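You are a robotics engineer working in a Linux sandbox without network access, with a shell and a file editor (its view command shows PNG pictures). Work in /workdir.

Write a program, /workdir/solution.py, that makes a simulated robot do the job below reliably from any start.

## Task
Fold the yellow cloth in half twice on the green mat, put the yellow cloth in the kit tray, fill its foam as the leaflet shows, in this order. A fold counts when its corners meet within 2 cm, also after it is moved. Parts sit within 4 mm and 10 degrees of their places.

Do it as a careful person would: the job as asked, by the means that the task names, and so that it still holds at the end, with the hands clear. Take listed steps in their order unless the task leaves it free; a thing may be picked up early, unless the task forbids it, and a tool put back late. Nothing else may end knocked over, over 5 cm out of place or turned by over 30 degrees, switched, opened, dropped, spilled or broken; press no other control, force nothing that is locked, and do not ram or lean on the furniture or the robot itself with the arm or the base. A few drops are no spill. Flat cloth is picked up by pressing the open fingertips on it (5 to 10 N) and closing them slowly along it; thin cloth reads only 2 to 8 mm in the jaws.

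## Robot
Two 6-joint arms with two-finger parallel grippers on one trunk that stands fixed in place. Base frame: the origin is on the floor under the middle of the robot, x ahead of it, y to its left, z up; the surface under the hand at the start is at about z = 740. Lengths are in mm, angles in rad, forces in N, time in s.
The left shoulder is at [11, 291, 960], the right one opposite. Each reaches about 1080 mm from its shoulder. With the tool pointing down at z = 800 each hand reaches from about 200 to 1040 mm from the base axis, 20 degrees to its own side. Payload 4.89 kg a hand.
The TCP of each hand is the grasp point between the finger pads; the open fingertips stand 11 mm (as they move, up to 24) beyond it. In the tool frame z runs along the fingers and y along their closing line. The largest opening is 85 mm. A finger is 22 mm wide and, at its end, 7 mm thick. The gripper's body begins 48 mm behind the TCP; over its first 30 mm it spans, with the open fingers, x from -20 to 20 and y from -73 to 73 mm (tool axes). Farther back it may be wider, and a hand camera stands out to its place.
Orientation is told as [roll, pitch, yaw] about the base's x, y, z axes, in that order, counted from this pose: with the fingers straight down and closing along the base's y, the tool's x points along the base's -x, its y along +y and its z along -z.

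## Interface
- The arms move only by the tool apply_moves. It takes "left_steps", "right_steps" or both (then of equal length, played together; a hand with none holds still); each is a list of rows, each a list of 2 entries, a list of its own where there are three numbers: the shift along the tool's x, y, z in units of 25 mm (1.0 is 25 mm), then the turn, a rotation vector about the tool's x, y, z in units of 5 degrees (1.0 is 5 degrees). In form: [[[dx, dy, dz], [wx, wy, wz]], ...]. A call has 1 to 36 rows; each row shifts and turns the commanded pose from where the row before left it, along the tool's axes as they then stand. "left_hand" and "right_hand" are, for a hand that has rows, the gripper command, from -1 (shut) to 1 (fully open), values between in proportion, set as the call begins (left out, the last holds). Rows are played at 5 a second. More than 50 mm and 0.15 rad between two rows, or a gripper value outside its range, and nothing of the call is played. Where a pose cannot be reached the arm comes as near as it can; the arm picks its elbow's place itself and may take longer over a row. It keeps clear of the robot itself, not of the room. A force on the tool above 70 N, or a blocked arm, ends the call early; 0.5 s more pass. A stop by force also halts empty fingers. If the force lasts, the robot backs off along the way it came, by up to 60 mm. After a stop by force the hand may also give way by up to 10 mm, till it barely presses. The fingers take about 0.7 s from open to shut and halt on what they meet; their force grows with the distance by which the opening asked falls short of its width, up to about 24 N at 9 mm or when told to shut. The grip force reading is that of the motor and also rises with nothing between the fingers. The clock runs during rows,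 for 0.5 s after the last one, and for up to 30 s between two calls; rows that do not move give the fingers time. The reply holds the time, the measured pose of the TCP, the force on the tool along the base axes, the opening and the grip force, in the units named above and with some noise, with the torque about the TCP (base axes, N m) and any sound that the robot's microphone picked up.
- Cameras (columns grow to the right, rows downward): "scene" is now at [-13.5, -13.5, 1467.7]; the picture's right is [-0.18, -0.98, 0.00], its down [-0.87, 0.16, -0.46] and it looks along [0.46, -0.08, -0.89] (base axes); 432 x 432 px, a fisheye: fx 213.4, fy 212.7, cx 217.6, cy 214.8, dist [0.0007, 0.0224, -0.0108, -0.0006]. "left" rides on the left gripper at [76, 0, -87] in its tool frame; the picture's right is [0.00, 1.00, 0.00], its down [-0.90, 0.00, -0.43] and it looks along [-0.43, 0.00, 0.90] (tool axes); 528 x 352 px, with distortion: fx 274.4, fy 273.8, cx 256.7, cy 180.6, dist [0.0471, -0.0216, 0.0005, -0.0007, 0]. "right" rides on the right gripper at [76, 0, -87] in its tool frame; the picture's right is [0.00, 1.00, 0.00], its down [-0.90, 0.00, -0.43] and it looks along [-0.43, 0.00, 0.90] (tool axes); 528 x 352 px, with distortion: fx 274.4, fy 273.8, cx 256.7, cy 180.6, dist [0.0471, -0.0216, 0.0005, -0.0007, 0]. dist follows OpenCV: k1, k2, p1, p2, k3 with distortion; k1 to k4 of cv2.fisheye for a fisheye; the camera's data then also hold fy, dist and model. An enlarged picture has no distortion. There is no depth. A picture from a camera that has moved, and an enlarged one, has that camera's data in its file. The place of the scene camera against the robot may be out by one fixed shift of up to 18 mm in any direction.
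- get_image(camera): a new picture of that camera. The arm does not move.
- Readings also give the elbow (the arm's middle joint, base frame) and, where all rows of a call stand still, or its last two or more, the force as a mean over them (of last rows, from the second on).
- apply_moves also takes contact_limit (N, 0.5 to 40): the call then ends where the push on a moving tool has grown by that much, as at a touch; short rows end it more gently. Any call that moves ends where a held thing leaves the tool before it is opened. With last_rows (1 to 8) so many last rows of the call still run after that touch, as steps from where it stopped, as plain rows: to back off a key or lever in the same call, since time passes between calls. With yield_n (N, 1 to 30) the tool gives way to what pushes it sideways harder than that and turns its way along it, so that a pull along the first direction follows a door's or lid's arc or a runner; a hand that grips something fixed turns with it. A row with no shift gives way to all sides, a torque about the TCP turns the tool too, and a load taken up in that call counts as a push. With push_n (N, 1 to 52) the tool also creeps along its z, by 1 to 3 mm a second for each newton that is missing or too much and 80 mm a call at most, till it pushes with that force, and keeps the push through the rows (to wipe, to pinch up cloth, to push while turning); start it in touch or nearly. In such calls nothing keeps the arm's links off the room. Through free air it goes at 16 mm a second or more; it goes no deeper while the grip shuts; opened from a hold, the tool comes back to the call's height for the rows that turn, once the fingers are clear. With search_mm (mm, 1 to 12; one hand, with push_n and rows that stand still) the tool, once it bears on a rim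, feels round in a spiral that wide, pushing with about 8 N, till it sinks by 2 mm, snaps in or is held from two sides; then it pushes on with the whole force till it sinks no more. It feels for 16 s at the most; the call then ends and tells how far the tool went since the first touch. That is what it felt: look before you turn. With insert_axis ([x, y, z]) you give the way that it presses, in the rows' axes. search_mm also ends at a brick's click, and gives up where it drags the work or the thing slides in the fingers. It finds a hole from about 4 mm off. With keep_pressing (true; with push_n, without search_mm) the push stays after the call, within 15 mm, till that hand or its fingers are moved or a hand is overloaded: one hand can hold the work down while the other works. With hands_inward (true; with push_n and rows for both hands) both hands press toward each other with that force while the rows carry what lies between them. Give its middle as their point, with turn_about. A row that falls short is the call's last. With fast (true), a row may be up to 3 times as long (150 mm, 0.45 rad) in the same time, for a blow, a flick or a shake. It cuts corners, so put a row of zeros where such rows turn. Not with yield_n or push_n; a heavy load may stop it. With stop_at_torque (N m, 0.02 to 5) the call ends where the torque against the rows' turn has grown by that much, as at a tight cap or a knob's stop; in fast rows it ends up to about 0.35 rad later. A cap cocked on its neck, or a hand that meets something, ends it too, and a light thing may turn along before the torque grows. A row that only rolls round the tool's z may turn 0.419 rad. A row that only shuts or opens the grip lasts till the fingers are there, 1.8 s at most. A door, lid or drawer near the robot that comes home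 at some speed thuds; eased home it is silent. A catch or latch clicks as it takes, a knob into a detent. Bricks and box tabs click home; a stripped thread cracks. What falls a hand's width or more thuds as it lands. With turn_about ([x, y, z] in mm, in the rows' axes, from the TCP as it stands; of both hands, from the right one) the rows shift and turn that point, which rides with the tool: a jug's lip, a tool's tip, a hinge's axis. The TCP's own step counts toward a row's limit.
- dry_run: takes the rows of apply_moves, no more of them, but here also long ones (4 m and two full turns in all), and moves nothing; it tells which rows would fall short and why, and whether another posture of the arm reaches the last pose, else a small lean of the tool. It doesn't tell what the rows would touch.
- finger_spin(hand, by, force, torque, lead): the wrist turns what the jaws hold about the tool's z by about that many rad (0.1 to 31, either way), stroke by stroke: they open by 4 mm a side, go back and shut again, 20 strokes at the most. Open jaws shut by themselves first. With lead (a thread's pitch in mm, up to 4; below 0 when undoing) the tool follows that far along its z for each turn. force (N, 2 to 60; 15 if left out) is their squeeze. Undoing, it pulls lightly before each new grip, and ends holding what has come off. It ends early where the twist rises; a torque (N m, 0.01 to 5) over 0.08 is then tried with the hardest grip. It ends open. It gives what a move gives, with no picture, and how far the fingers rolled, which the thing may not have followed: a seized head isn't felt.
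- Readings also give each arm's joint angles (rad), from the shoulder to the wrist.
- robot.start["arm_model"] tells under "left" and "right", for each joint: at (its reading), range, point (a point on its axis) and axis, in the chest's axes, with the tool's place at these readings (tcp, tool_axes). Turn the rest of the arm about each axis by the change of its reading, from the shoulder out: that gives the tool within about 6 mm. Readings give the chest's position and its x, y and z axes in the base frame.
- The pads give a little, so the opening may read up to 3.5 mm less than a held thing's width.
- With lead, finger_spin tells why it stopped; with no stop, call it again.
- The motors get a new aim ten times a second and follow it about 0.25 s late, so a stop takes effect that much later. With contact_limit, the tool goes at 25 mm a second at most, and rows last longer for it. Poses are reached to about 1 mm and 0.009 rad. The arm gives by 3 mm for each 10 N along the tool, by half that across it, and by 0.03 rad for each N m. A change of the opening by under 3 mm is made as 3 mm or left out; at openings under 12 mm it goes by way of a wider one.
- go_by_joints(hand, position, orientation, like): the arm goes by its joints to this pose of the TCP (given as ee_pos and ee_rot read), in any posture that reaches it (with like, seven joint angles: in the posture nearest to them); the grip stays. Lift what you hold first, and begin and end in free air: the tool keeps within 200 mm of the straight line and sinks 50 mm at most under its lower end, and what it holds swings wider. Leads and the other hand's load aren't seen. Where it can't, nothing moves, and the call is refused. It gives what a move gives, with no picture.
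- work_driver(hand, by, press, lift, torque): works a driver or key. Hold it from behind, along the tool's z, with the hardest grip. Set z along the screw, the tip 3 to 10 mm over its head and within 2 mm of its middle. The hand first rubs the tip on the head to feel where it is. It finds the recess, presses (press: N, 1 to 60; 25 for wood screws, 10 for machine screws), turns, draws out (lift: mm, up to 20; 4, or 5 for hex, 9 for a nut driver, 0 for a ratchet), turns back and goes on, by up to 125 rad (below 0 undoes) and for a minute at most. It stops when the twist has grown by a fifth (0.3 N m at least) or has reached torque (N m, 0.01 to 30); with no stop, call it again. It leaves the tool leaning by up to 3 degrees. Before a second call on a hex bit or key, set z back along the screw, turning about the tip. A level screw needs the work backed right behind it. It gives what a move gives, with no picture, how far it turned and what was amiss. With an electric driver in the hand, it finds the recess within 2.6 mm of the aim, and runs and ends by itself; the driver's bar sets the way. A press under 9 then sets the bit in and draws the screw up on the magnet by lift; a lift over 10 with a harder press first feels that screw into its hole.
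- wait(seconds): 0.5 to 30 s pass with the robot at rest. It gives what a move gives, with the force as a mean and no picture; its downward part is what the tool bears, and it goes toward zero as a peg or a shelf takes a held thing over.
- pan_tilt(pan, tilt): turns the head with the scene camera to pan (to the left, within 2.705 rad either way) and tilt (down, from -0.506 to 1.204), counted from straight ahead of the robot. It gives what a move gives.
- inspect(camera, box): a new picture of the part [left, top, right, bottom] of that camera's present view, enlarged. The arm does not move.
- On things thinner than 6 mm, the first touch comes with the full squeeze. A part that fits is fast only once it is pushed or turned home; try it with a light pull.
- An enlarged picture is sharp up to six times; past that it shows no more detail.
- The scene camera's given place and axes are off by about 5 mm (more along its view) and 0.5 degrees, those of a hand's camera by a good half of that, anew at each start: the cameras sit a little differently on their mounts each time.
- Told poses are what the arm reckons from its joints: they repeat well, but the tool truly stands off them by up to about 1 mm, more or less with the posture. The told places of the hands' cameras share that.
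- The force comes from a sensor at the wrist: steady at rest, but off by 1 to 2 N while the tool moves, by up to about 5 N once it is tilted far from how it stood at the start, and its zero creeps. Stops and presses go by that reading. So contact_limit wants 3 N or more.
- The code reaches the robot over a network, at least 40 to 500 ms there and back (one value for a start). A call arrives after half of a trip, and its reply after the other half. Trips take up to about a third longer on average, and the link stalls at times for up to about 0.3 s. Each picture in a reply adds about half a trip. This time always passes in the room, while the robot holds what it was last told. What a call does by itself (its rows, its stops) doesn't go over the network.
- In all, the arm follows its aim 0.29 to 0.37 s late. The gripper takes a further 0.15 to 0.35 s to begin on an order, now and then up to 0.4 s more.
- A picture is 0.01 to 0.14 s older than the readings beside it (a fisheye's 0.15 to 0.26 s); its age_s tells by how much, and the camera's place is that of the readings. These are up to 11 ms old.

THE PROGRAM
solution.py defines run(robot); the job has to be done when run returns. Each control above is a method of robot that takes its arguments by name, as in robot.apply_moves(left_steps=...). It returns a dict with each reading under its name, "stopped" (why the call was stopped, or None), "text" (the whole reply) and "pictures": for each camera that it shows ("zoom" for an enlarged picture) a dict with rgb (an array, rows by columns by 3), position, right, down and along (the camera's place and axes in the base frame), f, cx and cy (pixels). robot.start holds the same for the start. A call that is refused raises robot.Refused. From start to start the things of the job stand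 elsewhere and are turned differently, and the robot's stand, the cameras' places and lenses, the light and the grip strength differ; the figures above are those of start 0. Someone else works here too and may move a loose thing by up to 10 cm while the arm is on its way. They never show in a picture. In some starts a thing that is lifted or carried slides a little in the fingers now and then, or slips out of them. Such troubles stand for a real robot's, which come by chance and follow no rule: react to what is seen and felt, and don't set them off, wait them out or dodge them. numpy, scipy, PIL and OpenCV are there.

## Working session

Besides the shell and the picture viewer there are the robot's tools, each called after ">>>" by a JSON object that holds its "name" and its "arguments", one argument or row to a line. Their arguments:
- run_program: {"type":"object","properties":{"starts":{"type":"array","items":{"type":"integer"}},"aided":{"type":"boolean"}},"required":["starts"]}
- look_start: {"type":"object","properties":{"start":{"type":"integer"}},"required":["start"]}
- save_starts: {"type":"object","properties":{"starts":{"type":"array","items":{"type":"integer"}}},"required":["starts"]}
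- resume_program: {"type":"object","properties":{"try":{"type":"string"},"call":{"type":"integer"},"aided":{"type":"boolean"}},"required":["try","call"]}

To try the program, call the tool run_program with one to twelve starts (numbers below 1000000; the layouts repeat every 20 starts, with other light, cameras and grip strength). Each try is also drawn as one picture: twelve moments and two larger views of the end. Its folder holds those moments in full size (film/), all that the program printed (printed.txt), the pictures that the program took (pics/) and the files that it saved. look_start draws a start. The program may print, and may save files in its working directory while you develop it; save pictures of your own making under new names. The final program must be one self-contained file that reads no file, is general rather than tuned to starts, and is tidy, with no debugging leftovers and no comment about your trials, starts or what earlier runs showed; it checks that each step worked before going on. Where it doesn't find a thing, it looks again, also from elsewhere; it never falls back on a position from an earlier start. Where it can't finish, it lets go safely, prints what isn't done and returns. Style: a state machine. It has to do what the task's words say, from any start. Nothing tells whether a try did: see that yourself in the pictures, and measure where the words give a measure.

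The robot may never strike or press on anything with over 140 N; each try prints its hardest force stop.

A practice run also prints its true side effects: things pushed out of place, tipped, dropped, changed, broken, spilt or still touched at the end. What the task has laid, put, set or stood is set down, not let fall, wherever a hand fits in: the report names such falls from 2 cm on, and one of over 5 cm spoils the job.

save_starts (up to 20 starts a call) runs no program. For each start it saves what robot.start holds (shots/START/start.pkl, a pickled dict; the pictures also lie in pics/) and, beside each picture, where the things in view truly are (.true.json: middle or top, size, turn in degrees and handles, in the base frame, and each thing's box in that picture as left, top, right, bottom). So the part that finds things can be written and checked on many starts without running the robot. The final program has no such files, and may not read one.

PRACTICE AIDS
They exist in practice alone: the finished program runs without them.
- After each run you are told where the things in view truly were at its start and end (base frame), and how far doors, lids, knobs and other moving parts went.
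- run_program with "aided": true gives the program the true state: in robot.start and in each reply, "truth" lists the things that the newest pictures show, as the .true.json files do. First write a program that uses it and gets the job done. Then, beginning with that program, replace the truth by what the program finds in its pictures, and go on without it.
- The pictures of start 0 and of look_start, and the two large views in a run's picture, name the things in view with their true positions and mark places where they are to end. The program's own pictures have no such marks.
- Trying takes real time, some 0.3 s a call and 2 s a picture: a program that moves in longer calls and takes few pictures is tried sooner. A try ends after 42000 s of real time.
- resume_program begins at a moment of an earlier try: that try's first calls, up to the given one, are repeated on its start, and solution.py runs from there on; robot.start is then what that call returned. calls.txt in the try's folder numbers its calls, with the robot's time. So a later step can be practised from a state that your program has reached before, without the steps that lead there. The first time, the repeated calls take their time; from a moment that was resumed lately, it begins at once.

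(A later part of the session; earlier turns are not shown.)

View /workdir/view/m.png

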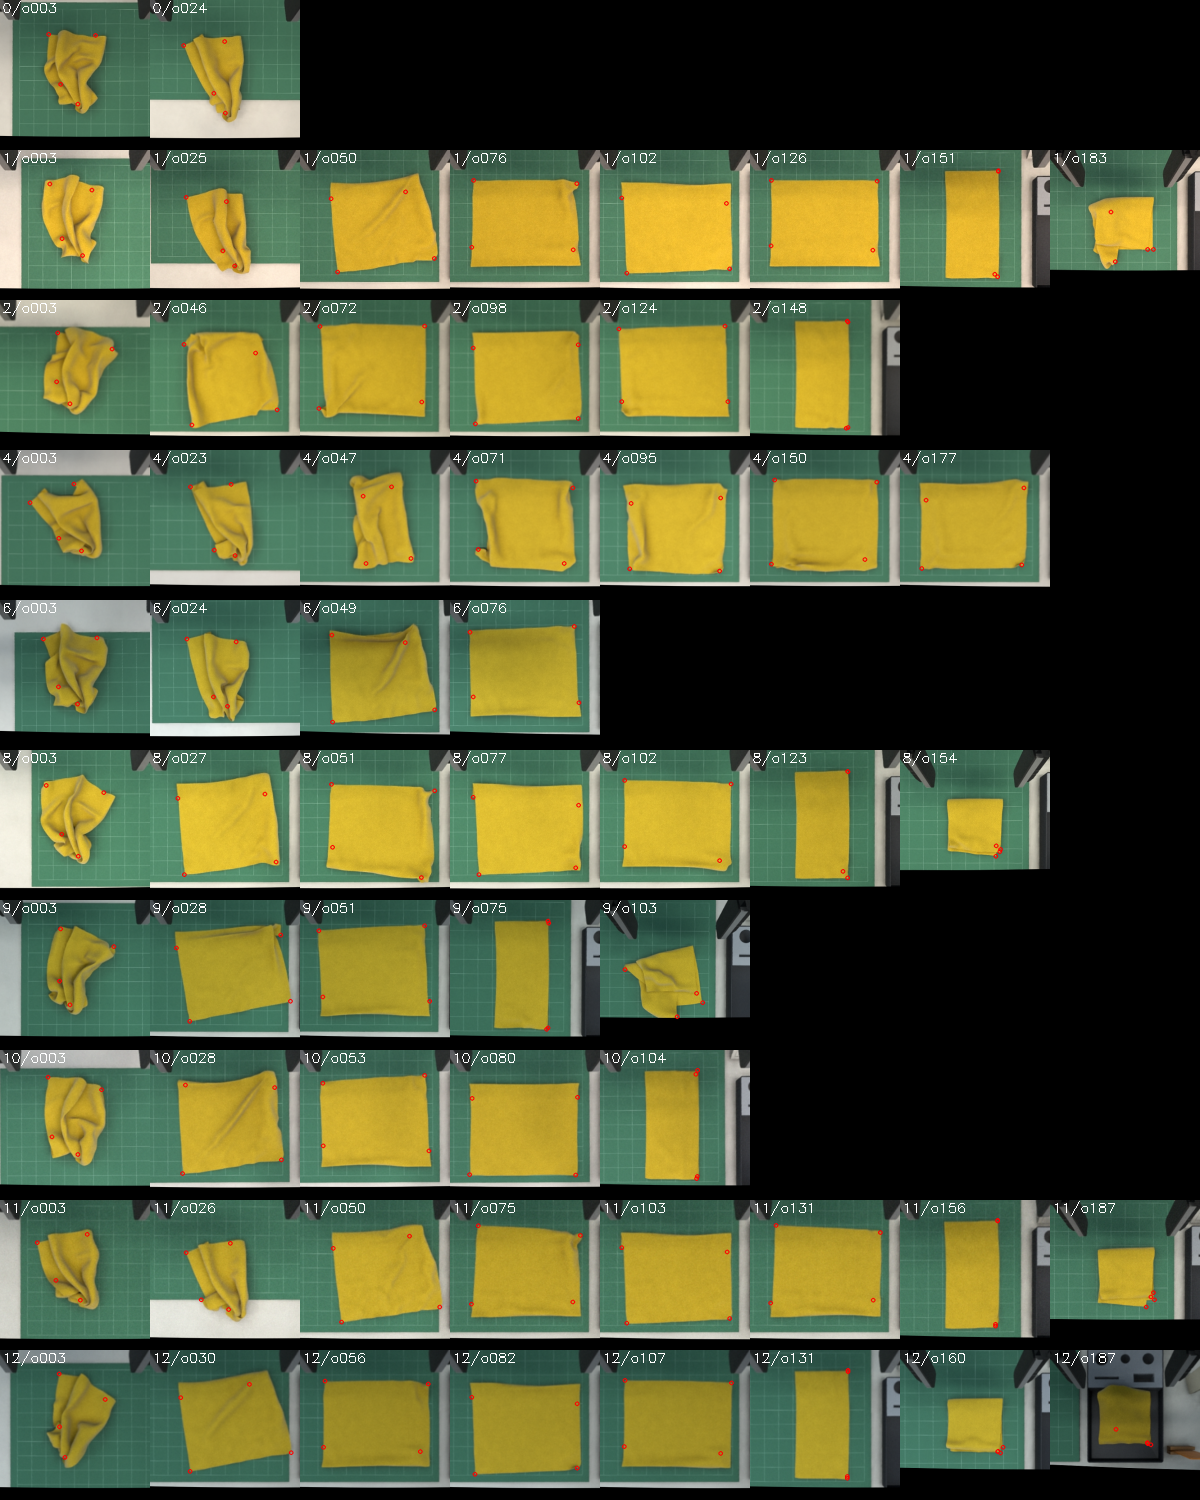

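```bash
cd /workdir && wc src/*.py dev/*
```

```text
   121    410   3302 src/10_geometry.py
   183   1071   8951 src/20_motion.py
   170   1005   8317 src/30_eyes.py
   319   2071  17875 src/40_cloth.py
    66    184   3782 dev/c1.py
     9     22    771 dev/cal.py
   244   1401  12846 dev/cloth_v1.txt
   261   1617  14355 dev/cloth_v2.txt
   265   1663  14485 dev/cloth_v3.txt
   322   2143  18676 dev/cloth_v4.txt
   295   1959  17114 dev/cloth_v5.txt
   297   1980  17038 dev/cloth_v6.txt
    17     31    765 dev/e1.py
    10     19    590 dev/e2.py
    28     58   1759 dev/e3.py
     2      4    121 dev/e4.py
    20     66   1462 dev/e5.py
    14     60    773 dev/env.py
    55    152   3531 dev/f1.py
    30     97   2046 dev/f2.py
    15     34    950 dev/f3.py
    35    106   2267 dev/f4.py
    45    123   2903 dev/f5.py
    16     37   1033 dev/f6.py
    21     87   1421 dev/fake.py
    27     58   2205 dev/g1.py
    22     73   1603 dev/g2.py
    28    107   2129 dev/g3.py
    17     54   1210 dev/g4.py
    10     29    748 dev/h1.py
     7     21    350 dev/h2.py
    10     37    751 dev/h3.py
    19     47   1307 dev/h4.py
     3      6     92 dev/h5.py
     9     29    584 dev/j1.py
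    15     59    916 dev/j2.py
    12     34    619 dev/k1.py
    35    192   2243 dev/k2.py
    26     92   1583 dev/k3.py
    29     92   1701 dev/k4.py
     3      8    133 dev/k5.py
     3      6     92 dev/k6.py
     9     26    529 dev/k7.py
    28    119   1574 dev/k8.py
     5     37    244 dev/last.sh
    61    238   3339 dev/lib0.py
    46    189   2514 dev/m1.py
    13     52    674 dev/m2.py
    15     59    720 dev/mont.py
    52    363   2769 dev/old_body.py
   214    930   8177 dev/old_core.py
    11     55    839 dev/rows.py
     3     54    322 dev/short.sh
    27    178   1549 dev/spade.py
    18     40    989 dev/t1.py
     3     50    354 dev/two.sh
    13     44    762 dev/v1.py
    33     82   1906 dev/vis0.py
    59    291   3512 dev/wrap.py
    15     33    995 dev/x.py
  3760  20184 207167 total
```

```bash
cd /workdir && cat src/10_geometry.py src/20_motion.py
```

```text
"""Fold the yellow cloth twice, lay it in the kit tray and fill the tray's foam.

Lengths are in mm and angles in degrees. A pose is (tip, axes): the point between
the shut fingertips and the tool's axes, both in the base frame.
"""
from collections import Counter, namedtuple
from contextlib import suppress
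from itertools import product

import cv2
import numpy as np
from scipy.optimize import least_squares
from scipy.spatial.transform import Rotation

HANDS = ("left", "right")
SIDE = {"left": 1.0, "right": -1.0}
UP = np.array([0.0, 0.0, 1.0])
TOOL_DOWN = np.diag([-1.0, 1.0, -1.0])
FULL_OPEN = 85.0
TIP = 24.0              # shut fingertips beyond the TCP
ROW_TIME = 0.2
MAX_ROWS = 36
STILL = [[0, 0, 0], [0, 0, 0]]
STIFFNESS = 3.3         # of the arm along the tool, N/mm

TABLE = 740.0
MAT = TABLE + 4
FOAM = TABLE + 30
CLOTH = 300.0           # side of the open cloth
CLEAR = TABLE + 170     # fingertips pass over everything on the table from here up


class StepFailed(Exception):
    """A step did not work out."""


class HoldLost(StepFailed):
    """What the fingers held has left them."""


# ---------------------------------------------------------------- geometry

def vec(*values):
    return np.array(values, float)


def at(point, z):
    return vec(point[0], point[1], z)


def norm(v):
    return float(np.linalg.norm(v))


def unit(v):
    return np.asarray(v, float) / max(norm(v), 1e-9)


def heading(degrees):
    return vec(np.cos(np.radians(degrees)), np.sin(np.radians(degrees)))


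def bearing(v):
    return float(np.degrees(np.arctan2(v[1], v[0])))


def left_of(v):
    return vec(-v[1], v[0])


def wrap(angle, period=360.0):
    return (angle + period / 2) % period - period / 2


def tool(yaw=0.0, pitch=0.0):
    """Tool axes; with no yaw the hand camera is on the robot's side of the fingers."""
    return Rotation.from_euler("yz", [pitch, yaw], degrees=True).as_matrix() @ TOOL_DOWN


def leaned(axes, toward, degrees):
    """Tool axes with the wrist leaned over in a level direction."""
    return Rotation.from_rotvec(at(left_of(unit(toward)), 0) * np.radians(degrees)).as_matrix() @ axes


class Frame:
    """A place on the table with a direction ahead."""

    def __init__(self, origin, yaw):
        self.origin, self.yaw = np.asarray(origin, float), yaw
        self.ahead, self.left = heading(yaw), heading(yaw + 90)

    def point(self, ahead, left):
        return self.origin + ahead * self.ahead + left * self.left

    def moved(self, ahead, left=0.0, turn=0.0):
        return Frame(self.point(ahead, left), self.yaw + turn)

    def local(self, points):
        return (points - self.origin) @ np.stack([self.ahead, self.left], 1)


def area(outline):
    return cv2.contourArea(outline.astype(np.float32))


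def centroid(outline):
    moments = cv2.moments(outline.astype(np.float32))
    return vec(moments["m10"], moments["m01"]) / moments["m00"]


def extreme(outline, direction):
    return outline[np.argmax(outline @ direction)]


def box(outline, yaw=0.0):
    """The smallest rectangle round an outline: its frame, turned nearest to yaw, and its size."""
    centre, _, angle = cv2.minAreaRect(outline.astype(np.float32))
    frame = Frame(centre, yaw + wrap(angle - yaw, 90))
    return frame, np.ptp(frame.local(outline), axis=0)


# ------------------------------------------------------------------ motion

def drawn_back(opening):
    """How far the fingertips stand behind their shut place."""
    return 13 * (max(opening - 12, 0) / (FULL_OPEN - 12)) ** 2.15


class Body:
    """Where the arms' links are for a pose of the tool."""

    def __init__(self, start):
        model = start["arm_model"]
        self.base = {hand: vec(*model[hand]["point"][0]) + start["chest position"] for hand in HANDS}
        point, axis, tcp = (np.array(model["left"][key]) for key in ("point", "axis", "tcp"))
        self.upper_arm = norm(np.cross(point[3] - point[1], axis[1]))
        self.forearm = norm(point[4] - point[3])
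        self.offset = abs((tcp - point[0]) @ axis[1])
        self.wrist = abs((point[6] - point[5]) @ axis[5])
        self.hand = abs((tcp - point[5]) @ axis[6]) + TIP

    def swing(self, hand, tip, axes):
        """The direction in which the arm points."""
        out = (tip - self.hand * axes[:, 2] - self.base[hand])[:2]
        return bearing(out) + SIDE[hand] * np.degrees(np.arcsin(min(1.0, self.offset / norm(out))))

    def joints(self, hand, tip, axes):
        """The three wrist joints from the hand inward, and the elbow."""
        across = at(heading(self.swing(hand, tip, axes) + 90), 0)
        top = tip - self.hand * axes[:, 2]
        middle = top - self.wrist * unit(np.cross(axes[:, 2], across))
        inner = middle + SIDE[hand] * self.offset * across
        span = inner - self.base[hand]
        along = (self.upper_arm ** 2 - self.forearm ** 2 + span @ span) / (2 * norm(span))
        rise = np.sqrt(max(self.upper_arm ** 2 - along ** 2, 0.0))
        return top, middle, inner, self.base[hand] + along * unit(span) + rise * np.cross(unit(span), across)

    def numbers(self, hand, tip, axes):
        """A pose as x, y, z, the yaw within the wrist's range, and the lean toward x and y."""
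        lean = unit(-axes[:2, 2]) * np.degrees(np.arccos(min(1.0, -axes[2, 2])))
        yaw = bearing(-leaned(axes, lean, -norm(lean))[:2, 0])
        swing = self.swing(hand, tip, axes)
        return vec(*tip, swing + wrap(yaw - swing), *lean)

    @staticmethod
    def pose(numbers):
        return numbers[:3], leaned(tool(numbers[3]), numbers[4:], norm(numbers[4:]))

    def reaches(self, hand, tip, axes, margin=10.0):
        span = norm(self.joints(hand, tip, axes)[2] - self.base[hand])
        twist = self.numbers(hand, tip, axes)[3] - self.swing(hand, tip, axes)
        return span < self.upper_arm + self.forearm - 3 - margin and abs(twist) < 175 - margin

    def balls(self, hand, tip, axes):
        """Rows of x, y, z, radius that cover the arm from the elbow to the fingers."""
        top, middle, inner, elbow = self.joints(hand, tip, axes)
        links = [(tip - 190 * axes[:, 2], top - 20 * axes[:, 2]), (top, middle + 20 * unit(middle - top)),
                 (middle + 20 * unit(middle - inner), inner + 20 * unit(inner - middle)), (inner, elbow)]
        balls = [[*p, 56.0] for a, b in links for p in np.linspace(a, b, int(norm(b - a) / 25) + 2)]
        for x, y, z, radius in ((0, 0, 134, 42), (70, 0, 119, 35), (0, -48, 89, 25), (0, 48, 89, 25), (0, 0, 45, 25)):
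            balls.append([*(tip + axes @ vec(x, y, -z)), radius])
        return np.array(balls)

    def gap(self, poses):
        """The least room between the two arms."""
        a, b = (self.balls(hand, *poses[hand]) for hand in HANDS)
        return (np.linalg.norm(a[:, None, :3] - b[None, :, :3], axis=2) - a[:, None, 3] - b[None, :, 3]).min()


class Arms:
    """Moves given in the base frame, played as the robot's rows. A path is a list of {hand: pose}."""

    LEAST_GAP = 8.0
    PARK = {hand: (vec(520, 340 * SIDE[hand] + 50, CLEAR + 60), tool(-40 * SIDE[hand])) for hand in HANDS}

    def __init__(self, robot):
        self.robot = robot
        self.reading = robot.start
        self.body = Body(robot.start)

    def axes(self, hand):
        return Rotation.from_euler("xyz", self.reading[hand + "_ee_rot"]).as_matrix() @ TOOL_DOWN

    def tip(self, hand):
        return self.reading[hand + "_ee_pos"] + TIP * self.axes(hand)[:, 2]

    def poses(self):
        return {hand: (self.tip(hand), self.axes(hand)) for hand in HANDS}

    def width(self, hand):
        return self.reading[hand + "_width"]

    def squeeze(self, hand):
        return self.reading[hand + "_grasp_force"]

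    def force(self, hand):
        return vec(*self.reading[hand + "_contact_force"])

    def trace(self, path, speed=220.0, turn_rate=40.0, start=None):
        """Both hands' poses row by row, from where they are along a path, eased in and out."""
        stops = [start or self.poses()]
        for poses in path:
            stops.append({**stops[-1], **poses})
        numbers = np.array([[self.body.numbers(hand, *stop[hand]) for hand in HANDS] for stop in stops])
        legs = np.diff(numbers, axis=0)
        times = np.maximum(np.linalg.norm(legs[..., :3], axis=2) / speed,
                           np.linalg.norm(legs[..., 3:], axis=2) / turn_rate).max(1) + 1e-4
        count = 1
        while True:
            pace = np.minimum(1.0, 0.4 * np.minimum(np.arange(count) + 1, count - np.arange(count)))
            if pace.sum() * ROW_TIME >= times.sum():
                break
            count += 1
        marks = np.interp(np.cumsum(pace) / pace.sum() * times.sum(), [0, *np.cumsum(times)], range(len(stops)))
        trace = [stops[0]]
        for mark in marks:
            leg = min(int(mark), len(legs) - 1)
            trace.append(dict(zip(HANDS, map(self.body.pose, numbers[leg] + (mark - leg) * legs[leg]))))
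        return trace

    def is_free(self, trace):
        gaps = [self.body.gap(poses) for poses in trace]
        return min(gaps) > min(self.LEAST_GAP, gaps[0] - 3)

    def play(self, rows, opening=None, **options):
        """Play rows. A stop is told if the call asked for one, and fails the step otherwise."""
        grips = {} if opening is None else {hand + "_hand": 2 * opening / FULL_OPEN - 1 for hand in rows}
        for first in range(0, max(map(len, rows.values())), MAX_ROWS):
            steps = {hand + "_steps": rows[hand][first:first + MAX_ROWS] for hand in rows}
            self.reading = self.robot.apply_moves(**steps, **grips, **options)
            if "out of reach" in self.reading["text"]:
                raise StepFailed("a pose is out of reach")
            if self.reading["stopped"]:
                if "left the tool" in self.reading["stopped"]:
                    raise HoldLost(self.reading["stopped"])
                if not options:
                    raise StepFailed(self.reading["stopped"])
                break
        return self.reading["stopped"]

    @staticmethod
    def row(before, after):
        (tip, axes), (new_tip, new_axes) = before, after
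        shift = axes.T @ (new_tip - tip - TIP * (new_axes - axes)[:, 2])
        turn = Rotation.from_matrix(axes.T @ new_axes).as_rotvec(degrees=True)
        return [(shift / 25).tolist(), (turn / 5).tolist()]

    def follow(self, path, speed=220.0, opening=None, **options):
        trace = self.trace(path, speed)
        if not self.is_free(trace):
            raise StepFailed("the arms are in each other's way")
        rows = {hand: [self.row(before[hand], after[hand]) for before, after in zip(trace, trace[1:])]
                for hand in HANDS if any(hand in poses for poses in path)}
        return self.play(rows, opening, **options)

    def shift(self, hands, offset, **options):
        return self.follow([{hand: (self.tip(hand) + offset, self.axes(hand)) for hand in hands}], **options)

    def rest(self, hands, rows, opening=None, **options):
        return self.play({hand: [STILL] * rows for hand in hands}, opening, **options)

    def nudge(self, moves, opening=None):
        """Move each hand by the small step between two poses and wait for steady readings."""
        with suppress(HoldLost):
            self.play({hand: [self.row(*move)] + [STILL] * 3 for hand, move in moves.items()}, opening)

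    def can_follow(self, path, start=None, margin=0.0):
        trace = self.trace(path, start=start)
        return self.is_free(trace) and all(self.body.reaches(hand, *poses[hand], margin) for poses in trace for hand in path[-1])

    def travel(self, goals, opening=None, height=CLEAR):
        """Up, across and down to the goals, by a wider way where the arms would meet."""
        def raised(poses, aside=0.0):
            return {hand: (at(poses[hand][0] + vec(-aside, SIDE[hand] * aside, 0), max(poses[hand][0][2], height)),
                           poses[hand][1]) for hand in goals}

        now = self.poses()
        for way in ([], [raised(now, 60), raised(goals, 60)], [self.PARK]):
            path = [raised(now), *way, raised(goals), goals]
            if self.can_follow(path):
                break
        self.follow(path, opening=opening)
```

```bash
cd /workdir && cat src/30_eyes.py
```

```text
# ----------------------------------------------------------------- cameras

def project(picture, points):
    """Pixels of base-frame points."""
    ray = np.asarray(points, float) - picture["position"]
    depth = ray @ picture["along"]
    ahead = depth > 1
    depth = np.where(ahead, depth, 1.0)
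    x, y = ray @ picture["right"] / depth, ray @ picture["down"] / depth
    if picture.get("model") == "fisheye":
        radius = np.hypot(x, y) + 1e-9
        angle = np.arctan(radius)
        gain = angle * np.polyval([*picture["dist"][::-1], 1.0], angle ** 2) / radius
        x, y = x * gain, y * gain
    elif "dist" in picture:
        k1, k2, p1, p2, k3 = picture["dist"]
        r2 = np.minimum(x * x + y * y, 2.0)
        gain = np.polyval([k3, k2, k1, 1.0], r2)
        x, y = (x * gain + 2 * p1 * x * y + p2 * (r2 + 2 * x * x),
                y * gain + p1 * (r2 + 2 * y * y) + 2 * p2 * x * y)
    column = np.where(ahead, picture["cx"] + picture["f"] * x, -1e4)
    return np.stack([column, picture["cy"] + picture.get("fy", picture["f"]) * y], -1)


def sample(picture, points):
    """The colours that a picture shows at a grid of base-frame points, and which of them it shows at all."""
    pixels = project(picture, points).astype(np.float32)
    height, width = picture["rgb"].shape[:2]
    seen = ((pixels >= 0) & (pixels <= (width - 1, height - 1))).all(-1)
    return cv2.remap(picture["rgb"].astype(np.float32), pixels, None, cv2.INTER_LINEAR), seen


class Plan:
    """A picture redrawn to scale on a level plane: rows run along x, columns along y."""

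    def __init__(self, picture, centre, half, z, step=1.0):
        self.step = step
        self.origin = np.asarray(centre[:2], float) - half
        line = np.arange(int(2 * half / step) + 1) * step
        grid = np.broadcast_arrays(self.origin[0] + line[:, None], self.origin[1] + line[None, :], z)
        self.rgb, self.seen = sample(picture, np.stack(grid, -1))

    def points(self, cells):
        """Base-frame x, y of (column, row) cells."""
        return self.origin + np.asarray(cells, float).reshape(-1, 2)[:, ::-1] * self.step

    def outlines(self, mask, least_area):
        """Outlines of a mask's patches, the largest first."""
        contours, _ = cv2.findContours(mask.astype(np.uint8), cv2.RETR_EXTERNAL, cv2.CHAIN_APPROX_NONE)
        outlines = sorted(map(self.points, contours), key=area, reverse=True)
        return [outline for outline in outlines if area(outline) > least_area]


def channels(rgb, blur=1.0):
    return cv2.split(cv2.GaussianBlur(rgb.astype(np.float32), (0, 0), blur) + 1)


def yellow(rgb):
    r, g, b = channels(rgb)
    return (r > 0.85 * g) & (r < 1.55 * g) & (b < 0.66 * g) & (g > 25)


def mat_green(rgb):
    r, g, b = channels(rgb, 2.0)
    return (g > 1.3 * r) & (g > 1.05 * b) & (g > 25)


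class Eyes:
    """Pictures, those of the hand cameras corrected for how each sits on its mount."""

    CAMERA = vec(76, 0, -87 - TIP)      # from the fingertips, in the tool's axes
    SIGHT = unit(vec(-0.26, 0, 0.97))   # the middle of what it sees past the fingers

    def __init__(self, robot, arms):
        self.robot, self.arms = robot, arms
        self.mount = {hand: np.zeros(6) for hand in HANDS}

    @staticmethod
    def view_axes(picture):
        return np.stack([picture[key] for key in ("right", "down", "along")], 1)

    def corrected(self, picture, mount):
        axes = self.view_axes(picture)
        right, down, along = (axes @ Rotation.from_rotvec(mount[3:], degrees=True).as_matrix()).T
        return dict(picture, position=picture["position"] + axes @ mount[:3], right=right, down=down, along=along)

    def picture(self, hand):
        return self.corrected(self.robot.get_image(camera=hand)["pictures"][hand], self.mount[hand])

    def look(self, hand, point, distance, yaw=0.0):
        """A picture of a point from as nearly above it as the hand reaches, with the other hand away."""
        for lean in range(0, 50, 5):
            axes = leaned(tool(yaw, 15), (self.arms.body.base[hand] - point)[:2], lean)
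            tip = point - axes @ (self.CAMERA + distance * self.SIGHT)
            if self.arms.body.reaches(hand, at(tip, max(tip[2], CLEAR)), axes):
                break
        self.arms.travel({**self.arms.PARK, hand: (tip, axes)}, FULL_OPEN)
        self.arms.rest([hand], 1)
        return self.picture(hand)

    def survey(self, colour, least_area):
        """The middle of the largest patch of a colour on the table, found with the head camera."""
        self.arms.travel(self.arms.PARK)
        for pan, tilt in ((0.0, 0.9), (0.5, 0.8), (-0.5, 0.8)):
            self.robot.pan_tilt(pan=pan, tilt=tilt)
            plan = Plan(self.robot.get_image(camera="scene")["pictures"]["scene"], vec(700, 0), 520, MAT, 2.0)
            for outline in plan.outlines(colour(plan.rgb), least_area):
                return centroid(cv2.convexHull(outline.astype(np.float32)))
        raise StepFailed(f"nothing {colour.__name__.replace('_', ' ')} is in sight")

    def find_mat(self, place):
        for shift in (vec(0, 0), vec(-40, 40), vec(40, -40)):
            plan = Plan(self.look("left", at(place + shift, MAT), 430), place, 360, MAT, 2.0)
            patches = plan.outlines(mat_green(plan.rgb), 3000)
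            if patches:
                mat, size = box(np.concatenate(patches))
                if size.min() > 1.2 * CLOTH:
                    return mat
        raise StepFailed("the mat's edges are not in sight")

    def calibrate(self, hand, spot):
        """Find the mount's error that makes the mat's lines agree in pictures from several sides."""
        self.mount[hand] = np.zeros(6)
        views = []
        for yaw, pitch, height in ((-120, 0, 110), (-60, 20, 210), (0, -10, 110), (60, 10, 130)):
            pose = at(spot, MAT + height), tool(SIDE[hand] * yaw, pitch)
            self.arms.travel({**self.arms.PARK, hand: pose}, 0, MAT + 110 if views else CLEAR)
            self.arms.rest([hand], 1)
            picture = self.picture(hand)
            plan = Plan(picture, spot, 220, MAT, 0.5)
            views.append((picture, plan.points(self.crossings(plan))))

        def on_mat(picture, points, mount):
            new = self.corrected(picture, mount)
            rays = np.insert(points, 2, MAT, 1) - picture["position"]
            rays = rays @ self.view_axes(picture) @ self.view_axes(new).T
            return (new["position"] + rays * (MAT - new["position"][2]) / rays[:, 2:])[:, :2]

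        pairs = [(i, j, np.argwhere(np.linalg.norm(views[i][1][:, None] - views[j][1], axis=2) < 22))
                 for i in range(len(views)) for j in range(i)]

        def misfit(mount):
            points = [on_mat(*view, mount) for view in views]
            errors = [points[i][match[:, 0]] - points[j][match[:, 1]] for i, j, match in pairs]
            return np.concatenate([np.concatenate(errors).ravel(), mount[:3] / 15, mount[3:] / 1.5])

        fit = least_squares(misfit, least_squares(misfit, np.zeros(6), loss="soft_l1").x, loss="cauchy", f_scale=0.3)
        DEV("calibrate", hand, fit.x.round(2).tolist(), len(fit.fun), np.sum(np.abs(fit.fun) < 0.5), np.median(np.abs(fit.fun)).round(3))
        if np.sum(np.abs(fit.fun) < 0.5) < 40:
            raise StepFailed(f"the {hand} camera sees too little of the mat")
        self.mount[hand] = fit.x

    @staticmethod
    def crossings(plan):
        """The cells where the mat's lines cross."""
        grey = np.log(plan.rgb.sum(2) + 10)
        lines = cv2.GaussianBlur(grey, (0, 0), 3)
        xx, xy, yy = (cv2.Sobel(lines, cv2.CV_32F, 2 - order, order) for order in range(3))
        peak = -(xx + yy) / 2 - np.hypot((xx - yy) / 2, xy)
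        on_mat = cv2.erode(mat_green(plan.rgb).astype(np.uint8), np.ones((31, 31)), borderValue=0) > 0
        tops = (peak == cv2.dilate(peak, np.ones((81, 81)))) & on_mat
        cells = []
        for row, column in np.argwhere(tops & (peak > 0.4 * np.max(peak[tops], initial=0))):
            near = lines[row - 1:row + 2, column - 1:column + 2]
            slope = vec(near[1, 2] - near[1, 0], near[2, 1] - near[0, 1]) / 2
            bend = vec(near[1, 2] + near[1, 0], near[2, 1] + near[0, 1]) - 2 * near[1, 1]
            cells.append(vec(column, row) - slope / bend)
        return cells
```

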